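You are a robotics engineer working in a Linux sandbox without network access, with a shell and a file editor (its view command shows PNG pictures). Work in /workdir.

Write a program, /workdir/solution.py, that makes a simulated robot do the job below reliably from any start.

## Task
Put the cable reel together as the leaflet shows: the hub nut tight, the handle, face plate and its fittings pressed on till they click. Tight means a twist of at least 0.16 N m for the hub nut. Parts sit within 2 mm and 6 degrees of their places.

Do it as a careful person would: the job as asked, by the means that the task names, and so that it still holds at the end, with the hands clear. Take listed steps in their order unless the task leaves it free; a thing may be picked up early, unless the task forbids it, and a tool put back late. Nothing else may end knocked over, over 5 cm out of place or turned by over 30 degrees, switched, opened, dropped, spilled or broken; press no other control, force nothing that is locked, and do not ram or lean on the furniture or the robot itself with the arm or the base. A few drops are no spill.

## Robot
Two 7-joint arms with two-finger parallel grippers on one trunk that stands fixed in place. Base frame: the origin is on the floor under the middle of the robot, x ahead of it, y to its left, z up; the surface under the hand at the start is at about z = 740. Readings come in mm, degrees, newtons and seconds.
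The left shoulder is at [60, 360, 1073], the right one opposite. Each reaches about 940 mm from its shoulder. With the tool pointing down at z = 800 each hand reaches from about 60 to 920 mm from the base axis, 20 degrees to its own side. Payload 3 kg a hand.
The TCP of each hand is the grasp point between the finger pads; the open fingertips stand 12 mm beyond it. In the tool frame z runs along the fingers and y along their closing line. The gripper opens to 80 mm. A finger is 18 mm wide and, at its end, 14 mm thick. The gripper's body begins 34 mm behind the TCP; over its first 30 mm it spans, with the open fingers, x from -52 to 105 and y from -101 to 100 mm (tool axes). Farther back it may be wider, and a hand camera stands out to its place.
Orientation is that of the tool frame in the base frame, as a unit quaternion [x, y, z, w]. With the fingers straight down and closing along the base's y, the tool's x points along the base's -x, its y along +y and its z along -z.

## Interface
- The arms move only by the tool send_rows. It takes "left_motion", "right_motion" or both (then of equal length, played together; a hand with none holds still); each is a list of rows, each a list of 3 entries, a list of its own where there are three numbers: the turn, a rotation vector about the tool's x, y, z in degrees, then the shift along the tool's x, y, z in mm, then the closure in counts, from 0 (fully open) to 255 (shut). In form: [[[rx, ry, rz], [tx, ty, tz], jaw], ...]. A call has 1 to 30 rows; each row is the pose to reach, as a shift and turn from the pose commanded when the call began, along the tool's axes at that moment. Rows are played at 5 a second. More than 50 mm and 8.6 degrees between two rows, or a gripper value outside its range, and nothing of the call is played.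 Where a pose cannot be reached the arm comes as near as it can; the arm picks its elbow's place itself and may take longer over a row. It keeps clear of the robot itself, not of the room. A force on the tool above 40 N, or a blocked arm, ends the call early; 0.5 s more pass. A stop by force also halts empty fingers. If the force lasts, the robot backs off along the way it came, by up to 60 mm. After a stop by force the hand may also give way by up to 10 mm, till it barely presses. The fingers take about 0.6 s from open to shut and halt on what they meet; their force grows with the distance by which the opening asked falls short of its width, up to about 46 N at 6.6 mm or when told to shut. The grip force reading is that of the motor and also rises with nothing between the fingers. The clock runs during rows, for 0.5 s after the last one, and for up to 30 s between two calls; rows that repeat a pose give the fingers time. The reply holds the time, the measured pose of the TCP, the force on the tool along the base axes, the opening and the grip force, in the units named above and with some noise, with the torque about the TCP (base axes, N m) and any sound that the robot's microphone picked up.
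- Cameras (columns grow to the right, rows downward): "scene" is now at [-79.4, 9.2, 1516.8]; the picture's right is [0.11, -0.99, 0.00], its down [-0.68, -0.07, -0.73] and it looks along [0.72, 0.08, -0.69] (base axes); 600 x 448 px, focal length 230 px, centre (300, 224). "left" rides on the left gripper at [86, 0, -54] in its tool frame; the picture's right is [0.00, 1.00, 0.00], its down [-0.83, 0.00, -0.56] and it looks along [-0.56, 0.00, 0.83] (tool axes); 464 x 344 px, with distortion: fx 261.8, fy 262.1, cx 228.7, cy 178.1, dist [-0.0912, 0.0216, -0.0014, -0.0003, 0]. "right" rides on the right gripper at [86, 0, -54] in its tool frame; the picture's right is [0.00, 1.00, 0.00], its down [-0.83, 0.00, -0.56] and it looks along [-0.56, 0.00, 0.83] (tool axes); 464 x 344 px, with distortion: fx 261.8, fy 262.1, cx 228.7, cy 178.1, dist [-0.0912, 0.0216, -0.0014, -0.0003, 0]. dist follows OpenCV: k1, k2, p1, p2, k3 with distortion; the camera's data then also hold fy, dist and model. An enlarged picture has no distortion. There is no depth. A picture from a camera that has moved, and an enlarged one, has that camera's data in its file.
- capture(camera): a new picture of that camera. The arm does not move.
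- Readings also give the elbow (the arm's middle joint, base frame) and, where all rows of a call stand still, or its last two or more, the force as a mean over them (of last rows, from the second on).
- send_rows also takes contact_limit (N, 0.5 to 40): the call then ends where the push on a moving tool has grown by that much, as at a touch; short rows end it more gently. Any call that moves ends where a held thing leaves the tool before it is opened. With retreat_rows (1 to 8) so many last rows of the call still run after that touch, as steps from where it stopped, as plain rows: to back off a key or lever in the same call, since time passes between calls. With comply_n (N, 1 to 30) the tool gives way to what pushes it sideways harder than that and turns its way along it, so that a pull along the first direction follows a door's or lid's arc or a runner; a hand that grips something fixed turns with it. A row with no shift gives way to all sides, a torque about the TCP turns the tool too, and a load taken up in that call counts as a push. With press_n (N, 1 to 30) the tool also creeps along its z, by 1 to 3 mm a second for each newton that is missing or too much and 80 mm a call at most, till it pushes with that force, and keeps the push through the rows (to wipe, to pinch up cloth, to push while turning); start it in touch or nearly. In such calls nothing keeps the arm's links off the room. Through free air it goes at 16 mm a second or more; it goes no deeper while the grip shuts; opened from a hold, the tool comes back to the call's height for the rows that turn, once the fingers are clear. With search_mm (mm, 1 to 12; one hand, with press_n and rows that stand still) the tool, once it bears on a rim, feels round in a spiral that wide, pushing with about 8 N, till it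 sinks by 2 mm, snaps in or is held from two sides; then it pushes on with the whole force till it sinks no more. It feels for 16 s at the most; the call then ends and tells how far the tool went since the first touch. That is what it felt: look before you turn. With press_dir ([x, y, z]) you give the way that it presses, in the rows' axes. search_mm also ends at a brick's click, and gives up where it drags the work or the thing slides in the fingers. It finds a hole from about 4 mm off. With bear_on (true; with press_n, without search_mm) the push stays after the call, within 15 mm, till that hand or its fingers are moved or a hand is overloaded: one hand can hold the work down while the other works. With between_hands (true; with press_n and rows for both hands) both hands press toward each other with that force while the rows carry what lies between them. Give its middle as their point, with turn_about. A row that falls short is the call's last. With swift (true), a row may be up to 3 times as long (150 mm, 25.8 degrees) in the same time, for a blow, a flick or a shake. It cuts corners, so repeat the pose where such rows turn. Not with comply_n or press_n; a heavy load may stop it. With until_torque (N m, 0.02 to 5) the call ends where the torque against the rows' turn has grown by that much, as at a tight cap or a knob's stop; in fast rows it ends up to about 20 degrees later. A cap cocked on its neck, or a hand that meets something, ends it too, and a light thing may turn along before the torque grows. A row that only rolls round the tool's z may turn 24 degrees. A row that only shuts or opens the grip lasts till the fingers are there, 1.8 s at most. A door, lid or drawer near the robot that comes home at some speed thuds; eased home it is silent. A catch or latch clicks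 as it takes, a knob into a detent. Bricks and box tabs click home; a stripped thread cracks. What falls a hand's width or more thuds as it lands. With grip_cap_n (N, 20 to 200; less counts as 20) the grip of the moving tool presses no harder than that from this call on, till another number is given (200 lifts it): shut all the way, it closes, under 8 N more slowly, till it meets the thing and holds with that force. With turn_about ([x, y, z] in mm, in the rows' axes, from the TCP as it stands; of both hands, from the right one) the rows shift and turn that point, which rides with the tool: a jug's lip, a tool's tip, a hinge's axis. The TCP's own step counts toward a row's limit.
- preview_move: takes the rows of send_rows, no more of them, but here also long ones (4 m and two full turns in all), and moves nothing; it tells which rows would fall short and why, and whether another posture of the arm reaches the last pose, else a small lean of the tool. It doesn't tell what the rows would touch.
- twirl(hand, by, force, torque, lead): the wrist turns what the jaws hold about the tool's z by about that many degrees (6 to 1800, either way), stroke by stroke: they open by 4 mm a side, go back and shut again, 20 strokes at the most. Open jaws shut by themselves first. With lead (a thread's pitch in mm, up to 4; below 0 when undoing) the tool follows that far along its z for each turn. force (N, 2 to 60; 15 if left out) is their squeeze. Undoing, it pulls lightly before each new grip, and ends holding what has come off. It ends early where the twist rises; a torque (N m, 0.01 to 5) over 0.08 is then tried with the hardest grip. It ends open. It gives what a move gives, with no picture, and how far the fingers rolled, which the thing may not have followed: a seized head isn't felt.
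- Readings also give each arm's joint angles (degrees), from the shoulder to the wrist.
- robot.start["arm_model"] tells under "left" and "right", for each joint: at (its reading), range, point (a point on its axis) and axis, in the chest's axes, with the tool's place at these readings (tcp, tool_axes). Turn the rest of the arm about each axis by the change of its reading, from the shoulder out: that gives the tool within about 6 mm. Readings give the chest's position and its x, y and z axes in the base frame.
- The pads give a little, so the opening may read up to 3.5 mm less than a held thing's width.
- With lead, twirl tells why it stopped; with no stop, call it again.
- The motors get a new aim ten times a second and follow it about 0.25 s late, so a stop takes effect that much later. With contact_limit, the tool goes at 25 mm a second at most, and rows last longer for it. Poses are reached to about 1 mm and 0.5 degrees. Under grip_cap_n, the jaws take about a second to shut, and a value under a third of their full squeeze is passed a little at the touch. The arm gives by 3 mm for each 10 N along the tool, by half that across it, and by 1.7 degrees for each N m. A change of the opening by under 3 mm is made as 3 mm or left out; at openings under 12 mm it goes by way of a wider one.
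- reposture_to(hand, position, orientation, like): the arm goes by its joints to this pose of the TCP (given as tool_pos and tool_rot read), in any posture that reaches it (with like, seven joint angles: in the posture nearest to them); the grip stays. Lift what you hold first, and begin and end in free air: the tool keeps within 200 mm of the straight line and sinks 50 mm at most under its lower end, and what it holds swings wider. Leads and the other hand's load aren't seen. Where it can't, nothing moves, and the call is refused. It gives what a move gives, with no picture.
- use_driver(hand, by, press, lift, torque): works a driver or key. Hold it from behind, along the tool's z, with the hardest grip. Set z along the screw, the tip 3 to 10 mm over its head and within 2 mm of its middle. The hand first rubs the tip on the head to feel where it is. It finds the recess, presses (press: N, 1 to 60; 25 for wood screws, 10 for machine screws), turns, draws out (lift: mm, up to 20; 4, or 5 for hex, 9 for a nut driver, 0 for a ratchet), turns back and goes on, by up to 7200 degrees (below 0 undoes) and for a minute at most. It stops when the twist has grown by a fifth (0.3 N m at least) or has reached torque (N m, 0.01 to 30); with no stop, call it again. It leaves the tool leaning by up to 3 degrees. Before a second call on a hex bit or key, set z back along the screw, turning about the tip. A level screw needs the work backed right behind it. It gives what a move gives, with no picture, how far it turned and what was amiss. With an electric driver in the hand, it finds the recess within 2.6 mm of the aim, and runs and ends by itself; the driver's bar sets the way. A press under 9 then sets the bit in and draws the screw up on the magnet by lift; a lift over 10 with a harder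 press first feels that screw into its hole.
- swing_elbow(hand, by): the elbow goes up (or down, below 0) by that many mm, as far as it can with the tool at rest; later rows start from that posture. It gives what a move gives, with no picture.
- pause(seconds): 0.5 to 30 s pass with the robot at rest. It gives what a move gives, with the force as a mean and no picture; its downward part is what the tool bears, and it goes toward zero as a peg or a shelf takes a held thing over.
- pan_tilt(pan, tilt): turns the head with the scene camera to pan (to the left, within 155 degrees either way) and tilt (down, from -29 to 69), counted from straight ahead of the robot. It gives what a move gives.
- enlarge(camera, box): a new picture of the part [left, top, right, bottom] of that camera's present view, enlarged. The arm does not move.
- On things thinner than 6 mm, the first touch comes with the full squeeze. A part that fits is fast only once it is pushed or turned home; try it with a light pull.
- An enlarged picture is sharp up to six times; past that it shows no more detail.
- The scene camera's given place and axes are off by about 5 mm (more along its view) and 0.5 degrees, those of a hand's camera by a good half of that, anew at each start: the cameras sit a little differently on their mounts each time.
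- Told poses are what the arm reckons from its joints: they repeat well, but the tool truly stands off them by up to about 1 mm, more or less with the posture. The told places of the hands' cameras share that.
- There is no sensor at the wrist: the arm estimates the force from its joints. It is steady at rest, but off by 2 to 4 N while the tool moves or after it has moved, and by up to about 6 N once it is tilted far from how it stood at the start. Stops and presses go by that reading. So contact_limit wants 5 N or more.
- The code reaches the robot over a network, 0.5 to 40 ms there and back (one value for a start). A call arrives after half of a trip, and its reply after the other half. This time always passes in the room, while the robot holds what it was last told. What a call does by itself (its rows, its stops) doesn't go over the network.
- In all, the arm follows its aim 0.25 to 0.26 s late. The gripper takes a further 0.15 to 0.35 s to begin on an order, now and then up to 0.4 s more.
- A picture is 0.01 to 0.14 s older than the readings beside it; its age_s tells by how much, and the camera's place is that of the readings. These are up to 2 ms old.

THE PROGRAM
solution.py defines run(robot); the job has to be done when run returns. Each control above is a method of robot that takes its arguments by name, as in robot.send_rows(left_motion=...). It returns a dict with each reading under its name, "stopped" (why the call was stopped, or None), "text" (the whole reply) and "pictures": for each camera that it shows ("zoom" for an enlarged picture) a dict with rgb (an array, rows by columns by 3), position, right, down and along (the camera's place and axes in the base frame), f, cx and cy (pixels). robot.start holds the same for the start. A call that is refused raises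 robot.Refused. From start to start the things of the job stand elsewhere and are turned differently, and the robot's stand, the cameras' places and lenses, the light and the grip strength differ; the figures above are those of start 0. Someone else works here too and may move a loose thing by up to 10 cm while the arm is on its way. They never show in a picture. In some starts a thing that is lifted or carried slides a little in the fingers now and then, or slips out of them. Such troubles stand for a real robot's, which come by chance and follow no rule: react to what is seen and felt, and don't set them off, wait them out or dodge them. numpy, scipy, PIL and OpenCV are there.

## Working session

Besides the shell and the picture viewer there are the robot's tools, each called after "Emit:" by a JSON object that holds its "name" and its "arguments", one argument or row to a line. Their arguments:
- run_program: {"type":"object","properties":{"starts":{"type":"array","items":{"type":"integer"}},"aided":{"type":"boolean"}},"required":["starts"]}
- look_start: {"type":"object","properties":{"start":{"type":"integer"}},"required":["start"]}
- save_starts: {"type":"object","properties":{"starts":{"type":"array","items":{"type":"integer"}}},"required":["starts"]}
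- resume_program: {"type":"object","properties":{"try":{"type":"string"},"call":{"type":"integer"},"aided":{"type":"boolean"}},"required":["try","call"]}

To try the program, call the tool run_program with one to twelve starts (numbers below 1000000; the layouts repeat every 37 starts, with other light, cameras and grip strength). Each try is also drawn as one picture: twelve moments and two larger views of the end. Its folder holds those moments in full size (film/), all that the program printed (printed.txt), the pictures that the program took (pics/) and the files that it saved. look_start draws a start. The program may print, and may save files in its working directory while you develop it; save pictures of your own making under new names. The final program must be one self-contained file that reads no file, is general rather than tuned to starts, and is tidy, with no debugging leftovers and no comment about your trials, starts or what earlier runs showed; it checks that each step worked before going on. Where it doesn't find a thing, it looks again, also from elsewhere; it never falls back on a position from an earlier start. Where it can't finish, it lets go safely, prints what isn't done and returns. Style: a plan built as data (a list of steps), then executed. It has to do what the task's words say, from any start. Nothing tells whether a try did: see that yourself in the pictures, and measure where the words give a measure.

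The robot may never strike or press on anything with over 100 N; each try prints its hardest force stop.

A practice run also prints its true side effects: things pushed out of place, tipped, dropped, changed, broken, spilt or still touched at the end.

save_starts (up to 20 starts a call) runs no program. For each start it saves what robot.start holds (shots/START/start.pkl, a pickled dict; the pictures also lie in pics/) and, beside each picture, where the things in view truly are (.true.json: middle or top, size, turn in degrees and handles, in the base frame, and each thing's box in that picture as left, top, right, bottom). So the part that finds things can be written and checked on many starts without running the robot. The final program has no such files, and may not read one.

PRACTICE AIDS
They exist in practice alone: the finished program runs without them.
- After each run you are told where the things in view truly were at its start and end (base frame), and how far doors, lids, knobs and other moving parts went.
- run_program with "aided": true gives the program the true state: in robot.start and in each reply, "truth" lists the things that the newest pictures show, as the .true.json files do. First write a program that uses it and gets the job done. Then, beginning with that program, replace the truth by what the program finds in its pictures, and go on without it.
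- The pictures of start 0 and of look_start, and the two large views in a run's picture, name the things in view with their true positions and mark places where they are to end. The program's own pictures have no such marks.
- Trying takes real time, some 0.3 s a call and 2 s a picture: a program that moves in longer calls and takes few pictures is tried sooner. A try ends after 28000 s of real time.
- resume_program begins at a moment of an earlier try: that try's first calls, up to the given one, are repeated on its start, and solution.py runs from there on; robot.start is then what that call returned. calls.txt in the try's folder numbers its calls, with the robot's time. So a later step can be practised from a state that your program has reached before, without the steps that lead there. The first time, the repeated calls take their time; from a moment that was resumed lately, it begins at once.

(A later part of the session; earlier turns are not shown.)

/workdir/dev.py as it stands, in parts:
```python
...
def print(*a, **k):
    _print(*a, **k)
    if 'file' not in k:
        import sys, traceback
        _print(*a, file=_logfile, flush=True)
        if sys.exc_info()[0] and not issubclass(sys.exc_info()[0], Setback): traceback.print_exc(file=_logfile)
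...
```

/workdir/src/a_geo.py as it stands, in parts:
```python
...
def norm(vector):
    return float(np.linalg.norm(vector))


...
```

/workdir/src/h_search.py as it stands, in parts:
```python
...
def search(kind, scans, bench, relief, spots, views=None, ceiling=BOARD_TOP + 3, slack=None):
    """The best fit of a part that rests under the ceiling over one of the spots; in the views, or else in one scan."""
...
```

```bash
cd /workdir && cat src/f_kinds.py src/c_parts.py src/d_vision.py; sed -n 113,120p runs/026_start16/calls.log | cut -c1-250; sed -n 574,579p runs/026_start18/calls.log | cut -c1-250
```

```text
# ---------------------------------------------------------------- what is known of each kind of part

# Ranges of hue (degrees), saturation and brightness.
ORANGE, RED = ((8, 28), (0.7, 1), (0.12, 2)), ((-15, 9), (0.5, 1), (0.12, 2))
YELLOW, BLUE = ((42, 68), (0.5, 1), (0.15, 2)), ((205, 245), (0.25, 1), (0.1, 2))
PALE, GREY, DARK = (((-20, 340), (0, saturation), brightness)
                    for saturation, brightness in ((0.25, (0.25, 2)), (0.2, (0.12, 1)), (0.24, (0, 0.5))))
UPRIGHT, ON_SIDE, ON_EDGE, UPSIDE_DOWN = np.eye(4), rot_y(90), rot_x(90), rot_y(180)
ALL_ROUND = [rot_z(angle) for angle in range(0, 360, 15)]
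X_AXIS, Y_AXIS, Z_AXIS = np.eye(3)


@dataclass
class Pinch:
    """A place at which a part can be taken between the fingers."""
    point: tuple
    axis: np.ndarray
    width: float
    floor: float = 0.0      # height of the part's own surface under the fingertips
    price: float = 0.0      # of a hold that is less sure than others


def opening_for(width):
    return np.maximum(width + 8, 14)


@dataclass(eq=False)
class Kind:
    name: str
    solid: Solid
    paint: tuple
    pinches: list
    count: int = 1
    stances: tuple = ((UPRIGHT, 0),)        # how it can rest, each with the turn after which it looks much the same
    symmetries: list = field(default_factory=lambda: [np.eye(4)])
    lookalikes: list = field(default_factory=list)      # changes of pose that hardly show from afar
    twists: tuple = ()                      # turns about its upright that it may have made unnoticed
    proof: float = 0.38                     # least score at which a close look counts as having found it
    is_plug: bool = False                   # with a blind hole in its lower end

    @property
    def is_round(self):
        return len(self.symmetries) >= len(ALL_ROUND)

    def at_rest(self, turn, position):
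        """The pose with that orientation whose middle lies over the position, and lowest point level with it."""
        offsets = (self.solid.creases[:, :3] - self.solid.middle) @ turn[:3, :3].T
        return shift(*position) @ shift(z=-offsets[:, 2].min()) @ moved_to(turn, 0) @ shift(*-self.solid.middle)

    def stance_of(self, pose):
        """The nearest way of resting, as the direction in the part that is up, and the angle to it."""
        ups = [(symmetry @ stance.T)[:3, 2] for stance, _ in self.stances for symmetry in self.symmetries]
        up = max(ups, key=lambda direction: direction @ pose[2, :3])
        return up, angle_between(up, pose[2, :3])

    def tidied(self, pose):
        """The same placing, told so that the part is most nearly upright, and a round one's y level."""
        if self.is_round:
            pose = pose @ rot_z(heading(-pose[2, :2]))
        return max((pose @ symmetry for symmetry in self.symmetries), key=lambda other: round(other[2, 2], 6))

    def grasps(self):
        """Tool poses in the part's frame, with the width held and a price for a poor hold."""
        found = []
        for (stance, _), pinch in itertools.product(self.stances, self.pinches):
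            rest = self.at_rest(stance, (0, 0, 0))
            point, axis = place(rest, pinch.point), rest[:3, :3] @ pinch.axis
            for side, lean, lift in itertools.product(SIDES, range(-50, 60, 10), (0, 1.5, 3)):
                dip = PAD_HALF * (np.cos(np.radians(lean)) + abs(np.sin(np.radians(lean))))
                height = max(point[2], pinch.floor + 1.2 + dip) + lift
                if abs(axis[2]) < 0.1:
                    tool = tool_pose((*point[:2], height), heading(axis) + 90 * side, lean) @ shift(z=-PAD_CENTRE)
                    grasp = inverse(rest) @ tool
                    points = np.vstack([finger_points(opening_for(pinch.width)), BODY_POINTS])
                    if self.solid.depth(place(grasp, points)).max() < -0.7:
                        found.append((grasp, pinch.width, pinch.price + 0.4 * lift))
        return [np.array(column) for column in zip(*found)]

    def fitting_prices(self):
        """For each grasp, the price of fitting the part with it: fingers and camera should look along its upright."""
        grasps, _, holds = self.grasps
        fingers_off, sight_off = (np.degrees(np.arccos(abs(poses[:, 2, 2]).clip(0, 1))) for poses in (grasps, grasps @ CAMERA_MOUNT))
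        return holds + (fingers_off / 15) ** 2 + (np.maximum(sight_off - 45, 0) / 6) ** 2


def turned_over(solid):
    return shift(*solid.middle) @ UPSIDE_DOWN @ shift(*-solid.middle)


def wall_pinches(radius, width, height, angles):
    return [Pinch(radius * compass(angle) + height * UP, compass(angle), width) for angle in angles]


def plug_kind(name, solid, paint, count, heights, proof):
    pinches = [Pinch((0, 0, z), Y_AXIS, 2 * solid.high[0], price=abs(z - heights[0]) / 8) for z in heights]
    pinches.append(Pinch(solid.middle, Z_AXIS, solid.high[2], price=1))
    return Kind(name, solid, paint, pinches, count, ((UPRIGHT, 0), (ON_SIDE, 180), (UPSIDE_DOWN, None)),
                ALL_ROUND, [turned_over(solid)], proof=proof, is_plug=True)


EVERY_TURN = [rot_z(angle) for angle in range(3, 360, 3)]
SOME_TWISTS = tuple(side * angle for angle in range(3, 19, 3) for side in SIDES)
REEL_SHELL = Kind("reel shell", SHELL, DARK, wall_pinches(91.5, 5, 44, range(30, 345, 15)),
                  lookalikes=EVERY_TURN, twists=SOME_TWISTS)
FACE_PLATE = Kind("face plate", PLATE, ORANGE, [Pinch((0, 0, 21), axis, 58.5, 16.9) for axis in (X_AXIS, Y_AXIS)],
                  lookalikes=EVERY_TURN, twists=SOME_TWISTS)
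WINDING_DRUM = Kind("winding drum", DRUM, ORANGE, wall_pinches(56, 4, 28.5, [0]), symmetries=ALL_ROUND)
CARRYING_HANDLE = Kind("carrying handle", HANDLE, DARK,
                       [Pinch((0, -17.15, 9), Y_AXIS, 15.7)] + [Pinch((s * 45, 1, 9), X_AXIS, 16, price=3) for s in SIDES],
                       stances=((UPRIGHT, 360),))
SOCKET_MODULE = Kind("socket module", SOCKET, PALE, [Pinch((0, 0, 21), axis, 58.9, 15) for axis in (X_AXIS, Y_AXIS)],
                     stances=((UPRIGHT, 360),))
NYLON_WASHER = Kind("nylon washer", WASHER, PALE, [Pinch((0, 0, 4), Y_AXIS, 36)], 2,
                    symmetries=ALL_ROUND + [turn @ turned_over(WASHER) for turn in ALL_ROUND])
HUB_NUT = Kind("hub nut", NUT, BLUE, [Pinch((0, 0, 11), Y_AXIS, 31.2), Pinch((0, 0, 8), Z_AXIS, 14.25)],
               stances=((UPRIGHT, 0), (ON_SIDE, 180), (UPSIDE_DOWN, None)), symmetries=ALL_ROUND, twists=(-12, 12), proof=0.33,
               lookalikes=[over @ rot_z(angle) for over in (UPRIGHT, turned_over(NUT)) for angle in (0, 12, 24)][1:])
LEAD_GUIDE = Kind("lead guide", GUIDE, GREY, [Pinch((0, 0, 34.7), X_AXIS, 17), Pinch((0, 0, 25), Y_AXIS, 38, price=1)],
                  stances=((UPRIGHT, 180), (ON_SIDE, 180), (ON_EDGE, 180)),
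                  symmetries=[turn @ over for turn in (UPRIGHT, rot_z(180)) for over in (UPRIGHT, turned_over(GUIDE))])
RESET_CAP = plug_kind("reset cap", CAP, RED, 1, [5.5], 0.38)
PILOT_LENS = plug_kind("pilot lens", CAP, YELLOW, 1, [5.5], 0.38)
WINDING_PEG = plug_kind("winding peg", PEG, DARK, 3, [16, 12, 8, 20], 0.5)
KINDS = [REEL_SHELL, FACE_PLATE, WINDING_DRUM, CARRYING_HANDLE, SOCKET_MODULE, HUB_NUT, NYLON_WASHER,
         RESET_CAP, PILOT_LENS, LEAD_GUIDE, WINDING_PEG]


# ---------------------------------------------------------------- the shapes of the parts and of the hand

SIDES = (-1, 1)
PEG_PINS = [73.5 * compass(angle)[:2] for angle in (90, 210, 330)]
CAP_PIN, LENS_PIN = (-50.3, 22.1), (50.3, 22.1)
LOBE = [(0, 0)] + [radius * compass(angle)[:2] for radius, angle in ((14.3, -18), (15.8, -9), (15.8, 9), (14.3, 18))]


def ring(inner, outer, height, inner_bevel, outer_bevel):
    a, b = inner_bevel, outer_bevel
    return Lathe([(inner + a, 0), (outer - b, 0), (outer, b), (outer, height - b),
                  (outer - b, height), (inner + a, height), (inner, height - a), (inner, a)])


def blind_hole(depth):
    return [tube(0, 3.4, 0.6, depth, cut=True), Lathe([(0, 0), (4, 0), (3.4, 0.6), (0, 0.6)], cut=True)]


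SHELL = Solid([tube(89, 94, 8, 52), block(80, 96, -14, 14, 8, 52, cut=True), tube(0, 94, 0, 8),
               stud(7, 8, 31, 0.8), stud(4, 31, 45.2, 1)]
              + [block(86, 94, s * 14, s * 20, 8, 51.5) for s in SIDES]
              + [block(s * 36.2, s * 53.7, -112.8, -73, 0, 15.8) for s in SIDES]
              + [square(s * 45, -105, 6, 15.8, 30.8) for s in SIDES], 2.0)
HANDLE = Solid([block(-52.4, 52.4, -25, -9.3, 0, 16.2)]
               + [block(s * 37, s * 53, -9.3, 24.4, 0, 17) for s in SIDES]
               + [square(s * 45, 17.4, 6.9, 0, 17, cut=True) for s in SIDES], 1.5)
GUIDE = Solid([block(-8.5, 8.5, -19, 19, 0, 42.6), Posed(tube(0, 4.25, -8.5, 8.5, cut=True), shift(z=21.3) @ rot_y(90))]
              + [block(-4.45, 4.45, s * 13.55, s * 19, 0, 42.6, cut=True) for s in SIDES], 1.5)
WASHER = Solid([ring(7.4, 18, 8, 1, 0.5)], 1.5)
DRUM = Solid([tube(7.4, 77.7, 0, 4.4), tube(54, 58, 4.4, 36.6), tube(7.4, 13.8, 4.4, 8.6)], 2.0)
NUT = Solid([Posed(Prism(LOBE, 3, 14.25), rot_z(angle)) for angle in range(0, 360, 36)]
            + [tube(0, 13.8, 3, 14.25), tube(0, 10, 0, 3), tube(0, 4.2, 0, 13.45, cut=True),
               Lathe([(0, 13.45), (4.2, 13.45), (5, 14.25), (0, 14.25)], cut=True)], 1.2)
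PLATE = Solid([tube(0, 94, 6.6, 16.6), tube(84, 88, 0, 6.6), square(0, 0, 58.5, 16.6, 24.6),
               square(0, 0, 51.6, 6.6, 24.6, cut=True), block(-22.3, 22.3, -62.4, -42, 16.6, 16.9)]
              + [stud(3, 16.6, 25.7, 0.5, pin) for pin in PEG_PINS]
              + [stud(2.9, 16.6, 23.6, 0.5, pin) for pin in (CAP_PIN, LENS_PIN)], 2.0)
SOCKET = Solid([square(0, 0, 58.9, 17, 24.3), square(0, 0, 50, 0, 17), block(-2.55, 2.55, 6.5, 15.7, 17, 24.3, cut=True)]
               + [block(s * 7.35, s * 15, -13.8, -8.6, 17, 24.3, cut=True) for s in SIDES], 1.5)
CAP = Solid([stud(8, 0, 11, 1.2), *blind_hole(8)], 0.8)
PEG = Solid([stud(7, 0, 24, 1.2), *blind_hole(12)], 0.8)

BOARD_HALF, MAT_INSET = np.array([180.0, 400.0]), 5.5       # x away from the robot, y to its left
BOARD = Solid([block(*(s * (half - inset) for half in BOARD_HALF for s in SIDES), low, high)
               for inset, low, high in ((0, -9.5, -0.3), (MAT_INSET, -0.3, 0))], 4.0)

PAD_CENTRE, PAD_HALF, FINGERTIP = 3.3, 8.75, 12.0       # in the tool's frame
PAD_OUTLINE = [(-8.75, -5.4), (8.75, -5.4), (8.75, 9.6), (5.45, FINGERTIP), (-5.45, FINGERTIP), (-8.75, 9.6)]
CAMERA_MOUNT = shift(86.3, 0, -54.3) @ rot_y(-34.2) @ rot_z(90)


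def finger_faces(gap):
    return [rot_z(angle) @ shift(0, gap / 2, 0) for angle in (0, 180)]


def finger_pads(gap):
    """The two grooved pads, to calibrate a hand's camera on."""
    groove = [(-2.23, 0), (2.23, 0), (0, 1.57)]
    return Solid([piece for face in finger_faces(gap) for piece in (
        Posed(Prism(PAD_OUTLINE, -9.5, 0), face @ rot_x(90)),
        Posed(Prism(groove, -5.4, FINGERTIP, cut=True), face),
        Posed(Prism(groove, -PAD_HALF, PAD_HALF, cut=True), face @ shift(z=3.4) @ rot_y(90)))], 0.7)


@functools.cache
def fingers(gap):
    """Both fingers with their flared shanks, as they stand in the camera's way."""
    shank = [(8, -5.4), (19, -36), (27, -36), (27, -26), (16.5, -5.4)]
    return Solid([piece for face in finger_faces(gap) for piece in (
        Posed(Prism(PAD_OUTLINE, -14.4, 0), face @ rot_x(90)),
        Posed(Prism(shank, -9.5, 9.5), face @ rot_z(90) @ rot_x(90)))], 2.0)


def slab(x0, x1, y0, y1, z0, z1, step):
    return lattice(*(np.linspace(a, b, int(abs(b - a) / step + 1.99)) for a, b in ((x0, x1), (y0, y1), (z0, z1))))


# Points that stand for the hand in checks of room: one finger, with y counted from its face, and all behind it.
FINGER_POINTS = np.vstack([slab(-8.75, 8.75, 0, 14.4, 12, 12, 5), slab(-9, 9, 0, 15.5, -5, 4, 9),
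                           slab(-9.5, 9.5, 16, 21, -15, -15, 7), slab(-9.5, 9.5, 21, 27, -25, -25, 7)])
BODY_POINTS = np.vstack([slab(-22, 22, -100, 100, -34, -34, 12), slab(-32, 32, -100, 100, -95, -60, 35),
                         slab(-52, -36, -28, 28, -70, -46, 14), slab(79, 103, -13, 13, -75, -58, 13),
                         slab(40, 88, -13, 13, -48, -48, 13), slab(-50, 50, -50, 50, -260, -120, 50)])


def finger_points(gap):
    return np.vstack([(FINGER_POINTS + (0, gap / 2, 0)) * (1, side, 1) for side in SIDES])


# ---------------------------------------------------------------- fitting solids to pictures

def contrast(change):
    """The size of a change of colour, in which light counts for more than hue."""
    red, green, blue = np.moveaxis(change, -1, 0)
    return np.sqrt((red + green + blue) ** 2 / 18 + (red ** 2 + green ** 2 + blue ** 2) / 6)


class View:
    """An undistorted picture, its camera's pose and the known things that stand in its way."""

    def __init__(self, picture, pose, blockers=(), tint=1.0):
        self.rgb, self.pose, self.blockers, self.tint = picture["rgb"], pose, list(blockers), tint
        self.f, self.centre = picture["f"], np.array([picture["cx"], picture["cy"]]) - 0.5
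        self.size = np.array(self.rgb.shape[1::-1])
        self.smooth = cv2.GaussianBlur(self.rgb.astype(np.float32), (0, 0), 0.9)
        grey = self.smooth.mean(2)
        self.grain = float(np.percentile(abs(grey[:, 2:] - grey[:, :-2])[::3, ::3], 40)) + 0.05

    @property
    def eye(self):
        return self.pose[:3, 3]

    def shrunk(self, scale):
        rgb = cv2.resize(self.rgb.astype(np.float32), None, fx=scale, fy=scale, interpolation=cv2.INTER_AREA)
        cx, cy = scale * (self.centre + 0.5)
        view = View({"rgb": rgb, "f": scale * self.f, "cx": cx, "cy": cy}, self.pose, self.blockers, self.tint)
        view.grain = self.grain
        return view

    def project(self, points):
        local = (np.asarray(points, float) - self.eye) @ self.pose[:3, :3]
        depth = np.maximum(local[..., 2], 1.0)
        return self.centre + self.f * local[..., :2] / depth[..., None], depth

    def ray(self, pixels):
        flat = (np.asarray(pixels, float) - self.centre) / self.f
        return np.concatenate([flat, np.ones(flat.shape[:-1] + (1,))], -1) @ self.pose[:3, :3].T

    def on_level(self, pixels, z):
        rays = self.ray(pixels)
        return self.eye + rays * ((z - self.eye[2]) / np.minimum(rays[..., 2:], -1e-3))

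    def sample(self, pixels, image=None):
        pixels = pixels.astype(np.float32)
        return cv2.remap(self.smooth if image is None else image, pixels[..., 0], pixels[..., 1],
                         cv2.INTER_LINEAR, borderMode=cv2.BORDER_REPLICATE)

    def sees(self, points):
        pixels, _ = self.project(points)
        seen = ((pixels > 4) & (pixels < self.size - 5)).all(1)
        for solid, pose in self.blockers:
            back = inverse(pose)
            seen[seen] = ~solid.hides(place(back, points[seen]), place(back, self.eye), margin=0.4)
        return seen

    def outline(self, solid, pose):
        """The solid's visible edge points in its own frame, their pixels and the normals there."""
        eye = place(inverse(pose), self.eye)
        edges = solid.outline(eye)
        edges = edges[self.sees(place(pose, edges[:, :3]))]
        edges = edges[~solid.hides(edges[:, :3], eye)]
        pixels, depth = self.project(place(pose, edges[:, :3]))
        tangents = self.project(place(pose, edges[:, :3] + 0.1 * edges[:, 3:]))[0] - pixels
        long = np.linalg.norm(tangents, axis=1) > 0.02 * self.f / depth
        return edges[long, :3], pixels[long], unit(tangents[long]) @ np.array([[0.0, 1], [-1, 0]])

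    def edges_near(self, pixels, normals, reach):
        """Offsets along the normals, and strengths from 0 to 1, of the picture's edges within reach."""
        steps = np.arange(-reach - 4, reach + 5)
        tangents = normals @ np.array([[0.0, -1], [1, 0]])
        grid = pixels[:, None] + steps[:, None] * normals[:, None]
        colour = np.mean([self.sample(grid + k * tangents[:, None]) for k in (-3, -1.5, 0, 1.5, 3)], 0)
        slope = contrast(colour[:, 2:] - colour[:, :-2])
        before, here, after = slope[:, 2:-4], slope[:, 3:-3], slope[:, 4:-2]
        strength = self.sharpness(slope[:, :-6], before, here, after, slope[:, 6:], colour[:, 4:-4].mean(2))
        offsets = steps[4:-4] + 0.5 * (before - after) / np.minimum(before - 2 * here + after, -1e-6)
        return np.clip(offsets, -reach - 1, reach + 1), strength

    def sharpness(self, far_before, before, here, after, far_after, light):
        """From 0 to 1, how clearly the contrast peaks here, given its values one and three pixels to each side."""
        clear = np.maximum(here - 0.8 * np.minimum(far_before, far_after), 0) / (2.5 * self.grain + 0.008 * light)
        return np.where((here >= before) & (here > after), np.maximum(clear ** 2 - 0.5, 0) / (clear ** 2 + 2.5), 0)

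    def painted(self, paint):
        """The pixels whose colour lies in the given ranges."""
        haze = 16 * (paint[1][0] == 0)      # keeps the grain of dark places from counting as colour
        hsv = cv2.cvtColor(((self.smooth / self.tint + haze) / (255 + haze)).astype(np.float32), cv2.COLOR_RGB2HSV)
        hsv[..., 0] = (hsv[..., 0] + 20) % 360 - 20
        return cv2.inRange(hsv, *np.array(paint, float).T) > 0


@dataclass
class Fit:
    pose: np.ndarray
    score: float = 0.0      # share of the expected edge points that lie on an edge of the picture
    points: int = 0

    @property
    def evidence(self):
        """How many more points lie on edges than would by chance."""
        return self.points * (self.score - 0.25)


def fit(solid, pose, views, slack, reach, anchor=None, axes=np.eye(4)):
    """Move the solid until its edges lie on the pictures' edges.

    slack: how far it may lie from the anchor (shifts along the axes, turns about them); reach: first search width.
    """
    anchor = pose if anchor is None else anchor
    spring = np.kron(np.eye(2), axes[:3, :3]) / np.asarray(slack, float)
    stiffness = spring @ spring.T
    scales = [view.f / view.project(place(pose, solid.middle))[1] for view in views]
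    result = Fit(pose)
    for share in (1.0, 0.45, 0.2, 0.0):
        found = []
        for view, scale in zip(views, scales):
            points, pixels, normals = view.outline(solid, pose)
            if len(points):
                width = max(share * reach * scale, 2.0)
                offsets, strength = view.edges_near(pixels, normals, int(width) + 1)
                found.append((view, points, normals, (pixels * normals).sum(1)[:, None] + offsets, strength, width))
        if not found:
            return result
        for narrowing in (0.6, 0.5, 0.4, 0.33, 0.27):
            pivot, hits = place(pose, solid.middle), []
            away = np.r_[pivot - place(anchor, solid.middle), turn_between(anchor, pose)]
            matrix, pull = stiffness, -stiffness @ away
            for view, points, normals, lines, strength, width in found:
                world = place(pose, points)
                pixels, depth = view.project(world)
                gaps, spread = lines - (pixels * normals).sum(1)[:, None], max(narrowing * width, 0.9)
                liking = strength * np.exp(-0.5 * (gaps / spread) ** 2)
                total = liking.sum(1)
                gap, weight = (liking * gaps).sum(1) / (total + 1e-9), total / (total + 0.15) * 0.3 / spread ** 2
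                outward = ((pixels - view.centre) * normals).sum(1, keepdims=True)
                by_shift = np.c_[view.f * normals, -outward] / depth[:, None] @ view.pose[:3, :3].T
                rows = np.c_[by_shift, np.radians(np.cross(world - pivot, by_shift))]
                matrix, pull = matrix + rows.T * weight @ rows, pull + rows.T @ (weight * gap)
                tolerance = np.maximum(1.2, 0.22 * view.f / depth)[:, None]
                hits.append((strength * np.exp(-0.5 * (gaps / tolerance) ** 2)).max(1))
            pose = nudged(pose, 1.3 * np.linalg.solve(matrix, pull), pivot)
        hits = np.concatenate(hits)
        result = Fit(pose, float(hits.mean()), len(hits))
    return result
173 250.2 reposture_to r    [ 400.4 -480.1 1050.2] F [0.9 0.8 0.2] Mz -0.06 gap 80.0 elbow [ -66.  -451.1 1360.2] q [ 18 -39 -35 152 -24  63 -40] 0
174 252.7 send_rows l    [ 530.8  447.9 1100. ] F [-0.3  0.6 -1.5] Mz 0.01 gap 79.5 elbow [  62.9  402.  1397.1] q [ 21 -15 -29 128  -8  65  -4] 9
175 253.7 pause l    [ 530.7  447.9 1099.9] F [-0.2  0.4 -1.4] Mz 0.0 gap 79.5 elbow [  62.9  402.  1397.1] q [ 21 -15 -29 128  -8  65  -4] 0
182 257.0 send_rows l    [ 399.3  480.1 1049.8] F [ 1.2 -2.3 -0.5] Mz 0.0 gap 79.5 elbow [ -67.1  449.9 1360.1] q [ 18 -39 -35 152 -24  63 -40] 10
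183 257.8 reposture_to l    [ 399.5  480.1 1049.9] F [ 1.2 -2.2 -0.2] Mz 0.0 gap 79.5 elbow [ -65.9  449.9 1360. ] q [ 18 -39 -35 152 -24  63 -40] 0
184 260.3 send_rows r    [ 530.7 -212.6 1097.7] F [0.2 0.2 1. ] Mz 0.13 gap 80.0 elbow [  86.  -362.8 1398.8] q [ 28 -11 -10 126  -2  64  19] 10
185 261.4 pause r    [ 530.6 -212.6 1098. ] F [0.1 0.3 1. ] Mz 0.12 gap 80.0 elbow [  86.  -362.8 1398.8] q [ 28 -11 -10 126  -2  64  19] 0
192 287.8 reposture_to l    [ 400.6  479.8 1050.2] F [ 2.  -2.  -1.2] Mz -0.08 gap 79.5 elbow [ -65.   450.1 1361. ] q [ 18 -39 -35 152 -24  63 -40] 0
```

```bash
cd /workdir && awk '$1>=113 && $1<=120' runs/026_start16/calls.log | cut -c1-250; awk '$1>=573 && $1<=579' runs/026_start18/calls.log | cut -c1-250; grep -h "held 0" runs/02[2-6]_start*/dev.log | awk '{print}' | python -c "
import sys,re
import numpy as np
rows=[]
for l in sys.stdin:
    m=re.search(r'see (.*) held (\S+)/(\d+) \[(.*?)\] \[(.*?)\]',l)
    s=np.array(m[4].split(),float); r=np.array(m[5].split(),float)
    if np.linalg.norm(s)>1.5 or np.linalg.norm(r)>3: print(l.strip())
    rows.append(l)
print(len(rows))
"; grep -c "left the tool" runs/0*/dev.log | grep -v ':0'; cat src/b_shapes.py | sed -n 60,177p
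```

```text
113 189.1 send_rows l    [532.4 218.  763.8] F [ 2.2 -1.6 -1. ] Mz 0.12 gap 44.5 elbow [ 247.  215. 1298.] q [ 47  33 -28 128  29  36 -16] 2
114 190.0 send_rows l    [533.2 219.2 764.1] F [ 1.6 -2.2 -1.7] Mz -0.05 gap 44.5 elbow [ 248.   214.9 1297. ] q [ 47  33 -28 128  29  36 -16] 2
115 192.0 send_rows l    [533.3 219.1 764.1] F [ 1.5 -2.2 -1.8] Mz -0.05 gap 33.9 elbow [ 248.   214.9 1297. ] q [ 47  33 -28 128  29  36 -16] 3
116 193.6 send_rows l    [533.5 218.8 778.9] F [ 1.8 -3.2 -4.4] Mz -0.32 gap 33.9 elbow [ 241.  220. 1306.] q [ 48  31 -29 129  28  38 -14] 5
117 195.1 send_rows l    [533.2 219.  825.2] F [ 0.4 -2.4 -2.4] Mz -0.06 gap 33.9 elbow [ 216.9  236.  1332. ] q [ 52  25 -34 130  23  42 -11] 5
118 197.2 send_rows l  stopped in row 8 (left hand): the held thing left the tool  [722.2 180.  835.1] F [ 0.2 -2.8  0.2] Mz 0.0 gap 9.1 elbow [ 317.1  220.9 1218.1] q [ 36  50 -27  82  22  64 -19] 8
119 198.8 send_rows l    [721.9 180.6 859.6] F [ 0.9 -0.9 -0.9] Mz -0.17 gap 0.0 elbow [ 312.   223.9 1230. ] q [ 36  48 -28  82  21  66 -19] 5
120 202.9 send_rows l    [ 399.6  480.  1049.5] F [ 0.3 -0.9 -2. ] Mz -0.05 gap 0.0 elbow [ -68.9  475.  1349.9] q [ 24 -42 -40 152 -28  66 -36] 18
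573 1017.4 send_rows r    [ 511.2 -359.4  778.6] F [ 0.2 -0.6  0. ] Mz -0.11 gap 31.6 elbow [ 206.  -134.  1257.8] q [  70   45  -46  147   47    1 -134] 5
574 1019.4 send_rows r {'contact_limit': 7}   [ 511.1 -359.1  756.6] F [ 0.9  0.9 -0.4] Mz -0.04 gap 31.6 elbow [ 224.1 -136.8 1245.9] q [  65   46  -41  145   47   -2 -134] 7
575 1020.9 send_rows r    [ 511.1 -359.1  756.5] F [ 0.7  2.4 -1.7] Mz -0.13 gap 23.3 elbow [ 222.9 -135.9 1246.1] q [  65   46  -41  145   47   -2 -134] 3
576 1022.4 send_rows r    [ 511.1 -359.4  770.9] F [ 2.4 -0.7 -0.8] Mz -0.17 gap 23.3 elbow [ 212.1 -135.1 1255. ] q [  68   45  -45  146   46    0 -134] 5
577 1023.3 send_rows r    [ 511.  -359.4  775.7] F [ 0.9  0.  -0.7] Mz -0.3 gap 23.3 elbow [ 208.  -134.1 1256.9] q [  70   45  -46  146   46    1 -133] 2
578 1025.9 send_rows r  stopped in row 11 (right hand): the held thing left the tool  [ 585.8 -249.5  782.1] F [ 0.2  1.4 -0.5] Mz -0.06 gap 0.0 elbow [ 201. -114. 1236.] q [ 74  51 -54 126  58  33 -85] 19
579 1028.0 send_rows r    [ 585.7 -249.5  859.8] F [ 1.4  1.9 -1.4] Mz -0.14 gap 0.0 elbow [ 167.  -128.  1275.8] q [ 82  44 -66 129  48  39 -81] 8
[254 t374]   see hub nut held 0.55/318 [ 0.8 -0.  -0.8] [0.5 0.9 7.4] v036
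[251 t373]   see hub nut held 0.48/315 [ 1.5 -1.4 -1.3] [-1.2 -0.8 11.7] v039
[195 t292]   see hub nut held 0.55/350 [-0.5  0.   0.3] [-0.2  1.  -7.1] v027
[235 t370]   see hub nut held 0.55/341 [ 1.4  1.2 -1.2] [  0.8  -0.9 -10.2] v035
[176 t271]   see winding drum held 0.55/490 [-0.   0.5 -1.5] [0.2 0.2 0. ] v024
[228 t342]   see hub nut held 0.48/344 [-0.2  0.5 -0.2] [ 0.3  0.5 14.3] v032
[207 t314]   see hub nut held 0.50/338 [ 0.5 -0.2 -0.8] [0.2 1.1 3.9] v029
[211 t325]   see hub nut held 0.63/343 [ 0.3  0.1 -0.4] [-0.   0.9 15.8] v029
[471 t884]   see winding peg held 0.82/109 [ 1.1  0.5 -2.2] [-0.1  0.3 -0. ] v060
[505 t934]   see winding peg held 0.84/80 [ 1.3  0.4 -0.9] [-0.1 -0.   0.4] v066
[225 t339]   see hub nut held 0.54/336 [ 0.6  0.  -0.5] [ -0.7   0.6 -13. ] v031
[206 t318]   see hub nut held 0.70/349 [-0.  -0.  -0.3] [-0.6 -1.3 -3.9] v031
[250 t366]   see hub nut held 0.50/337 [-0.4  0.2  0.5] [  0.    0.3 -13.2] v036
[214 t331]   see hub nut held 0.52/317 [ 0.5  0.3 -0.3] [-0.3  0.2  8.9] v031
[366 t692]   see socket module held 0.66/312 [-0.3  0.  -2.5] [0.1 0.9 0.1] v044
[261 t415]   see hub nut held 0.39/335 [ 0.  -0.   0.6] [-0.1  0.9 17.6] v038
[585 t1065]   see winding peg held 0.75/64 [ 1.   0.3 -1.2] [1.1 0.6 0.5] v077
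231
runs/026_start16/dev.log:1
runs/026_start18/dev.log:1

    def contours(self, eye, step):
        """The lines at which the curved sides turn away from the eye."""
        lines, towards = [np.zeros((0, 6))], eye[:2] - self.centre
        for (a, b), (radial, axial), offset in zip(self.sides, self.normals, self.offsets):
            cosine = (offset - axial * eye[2]) / (radial * norm(towards) + 1e-9)
            if abs(radial) > 0.1 and abs(cosine) < 0.98 and not self.cut:
                for sign in (-1, 1):
                    out = compass(heading(towards) + sign * np.degrees(np.arccos(cosine)))
                    lines.append(along(*(np.r_[self.centre, z] + r * out for r, z in (a, b)), step))
        return np.vstack(lines)


class Posed:
    """A piece set at another pose."""

    def __init__(self, piece, pose):
        self.piece, self.pose, self.back, self.cut = piece, pose, inverse(pose), piece.cut

    def depth(self, points):
        return self.piece.depth(place(self.back, points))

    def edges(self, step):
        return place_lines(self.pose, self.piece.edges(step))

    def contours(self, eye, step):
        return place_lines(self.pose, self.piece.contours(place(self.back, eye), step))


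def block(x0, x1, y0, y1, z0, z1, cut=False):
    (x0, x1), (y0, y1) = sorted((x0, x1)), sorted((y0, y1))
    return Prism([(x0, y0), (x1, y0), (x1, y1), (x0, y1)], z0, z1, cut)


def square(x, y, side, z0, z1, cut=False):
    return block(x - side / 2, x + side / 2, y - side / 2, y + side / 2, z0, z1, cut)


def tube(inner, outer, z0, z1, centre=(0, 0), cut=False):
    return Lathe([(inner, z0), (outer, z0), (outer, z1), (inner, z1)], centre, cut)


def stud(radius, z0, z1, bevel, centre=(0, 0)):
    return Lathe([(0, z0), (radius, z0), (radius, z1 - bevel), (radius - bevel, z1), (0, z1)], centre)


class Solid:
    """Pieces added or cut away in turn, with points along the creases that a camera can see."""

    def __init__(self, pieces, step):
        self.pieces, self.step = pieces, step
        edges = np.vstack([piece.edges(step) for piece in pieces])
        across = unit(np.cross(edges[:, 3:], (0.31, 0.53, 0.79)))
        other = np.cross(edges[:, 3:], across)
        filled = np.mean([self.depth(edges[:, :3] + 0.2 * (np.cos(a) * across + np.sin(a) * other)) > 0
                          for a in np.linspace(0.01, 6.29, 32, endpoint=False)], 0)
        self.creases = edges[(abs(filled - 0.5) > 0.05) & (abs(filled - 0.5) < 0.45)]
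        self.low, self.high = self.creases[:, :3].min(0), self.creases[:, :3].max(0)
        self.middle = (self.low + self.high) / 2
        self.radius = np.linalg.norm(self.creases[:, :3] - self.middle, axis=1).max()

    def depth(self, points):
        """About how far inside the points lie; below zero outside."""
        depth = np.full(len(points), -1e3)
        for piece in self.pieces:
            depth = np.minimum(depth, -piece.depth(points)) if piece.cut else np.maximum(depth, piece.depth(points))
        return depth

    def skin(self):
        """Points all over the surface, in no order."""
        step = 1.25 * self.step
        points = lattice(*(np.arange(a - 0.3 * step, b + step, step) for a, b in zip(self.low, self.high)))
        points = points[abs(self.depth(points)) < 0.55 * step]
        outward = unit(np.stack([self.depth(points - d) - self.depth(points + d) for d in 0.05 * np.eye(3)], 1))
        points = points + self.depth(points)[:, None] * outward
        real = (self.depth(points - 0.2 * outward) > 0.1) & (self.depth(points + 0.2 * outward) < -0.1)
        return np.random.default_rng(0).permutation(np.vstack([points[real], self.creases[:, :3]]))

    def core(self):
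        """A few points well inside, which show the solid's colour from any side."""
        points = np.random.default_rng(0).uniform(self.low, self.high, (3000, 3))
        depth = self.depth(points)
        return points[depth > min(0.45 * depth.max(), 2.5)][:20]

    def outline(self, eye):
        contours = np.vstack([piece.contours(eye, self.step) for piece in self.pieces])
        return np.vstack([self.creases, contours[abs(self.depth(contours[:, :3])) < 0.05]])

    def hides(self, points, eye, margin=-0.03):
        """Which points have some of this solid between them and the eye."""
        rays = unit(eye - points) + 1e-9
        a, b = (self.low - 1 - points) / rays, (self.high + 1 - points) / rays
        enter, leave = np.maximum(np.minimum(a, b).max(1), 0.5), np.maximum(a, b).min(1)
        leave = np.minimum(leave, np.linalg.norm(eye - points, axis=1))
        hidden, live = np.zeros(len(points), bool), np.flatnonzero(enter < leave)
        for _ in range(60):
            if not len(live):
                break
            gap = -self.depth(points[live] + enter[live, None] * rays[live]) - margin
            hidden[live[gap < 0]] = True
            enter[live] += np.maximum(gap, 0.5)
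            live = live[(gap >= 0) & (enter[live] < leave[live])]
        return hidden


class Group:
    """A solid with others fixed to it, each at a pose in its frame, to be fitted to pictures as one."""

    def __init__(self, solid, riders):
        self.middle, self.members = solid.middle, [(solid, np.eye(4)), *riders]

    def outline(self, eye):
        return np.vstack([place_lines(pose, solid.outline(place(inverse(pose), eye))) for solid, pose in self.members])

    def hides(self, points, eye):
        return np.any([solid.hides(place(inverse(pose), points), place(inverse(pose), eye)) for solid, pose in self.members], 0)
```

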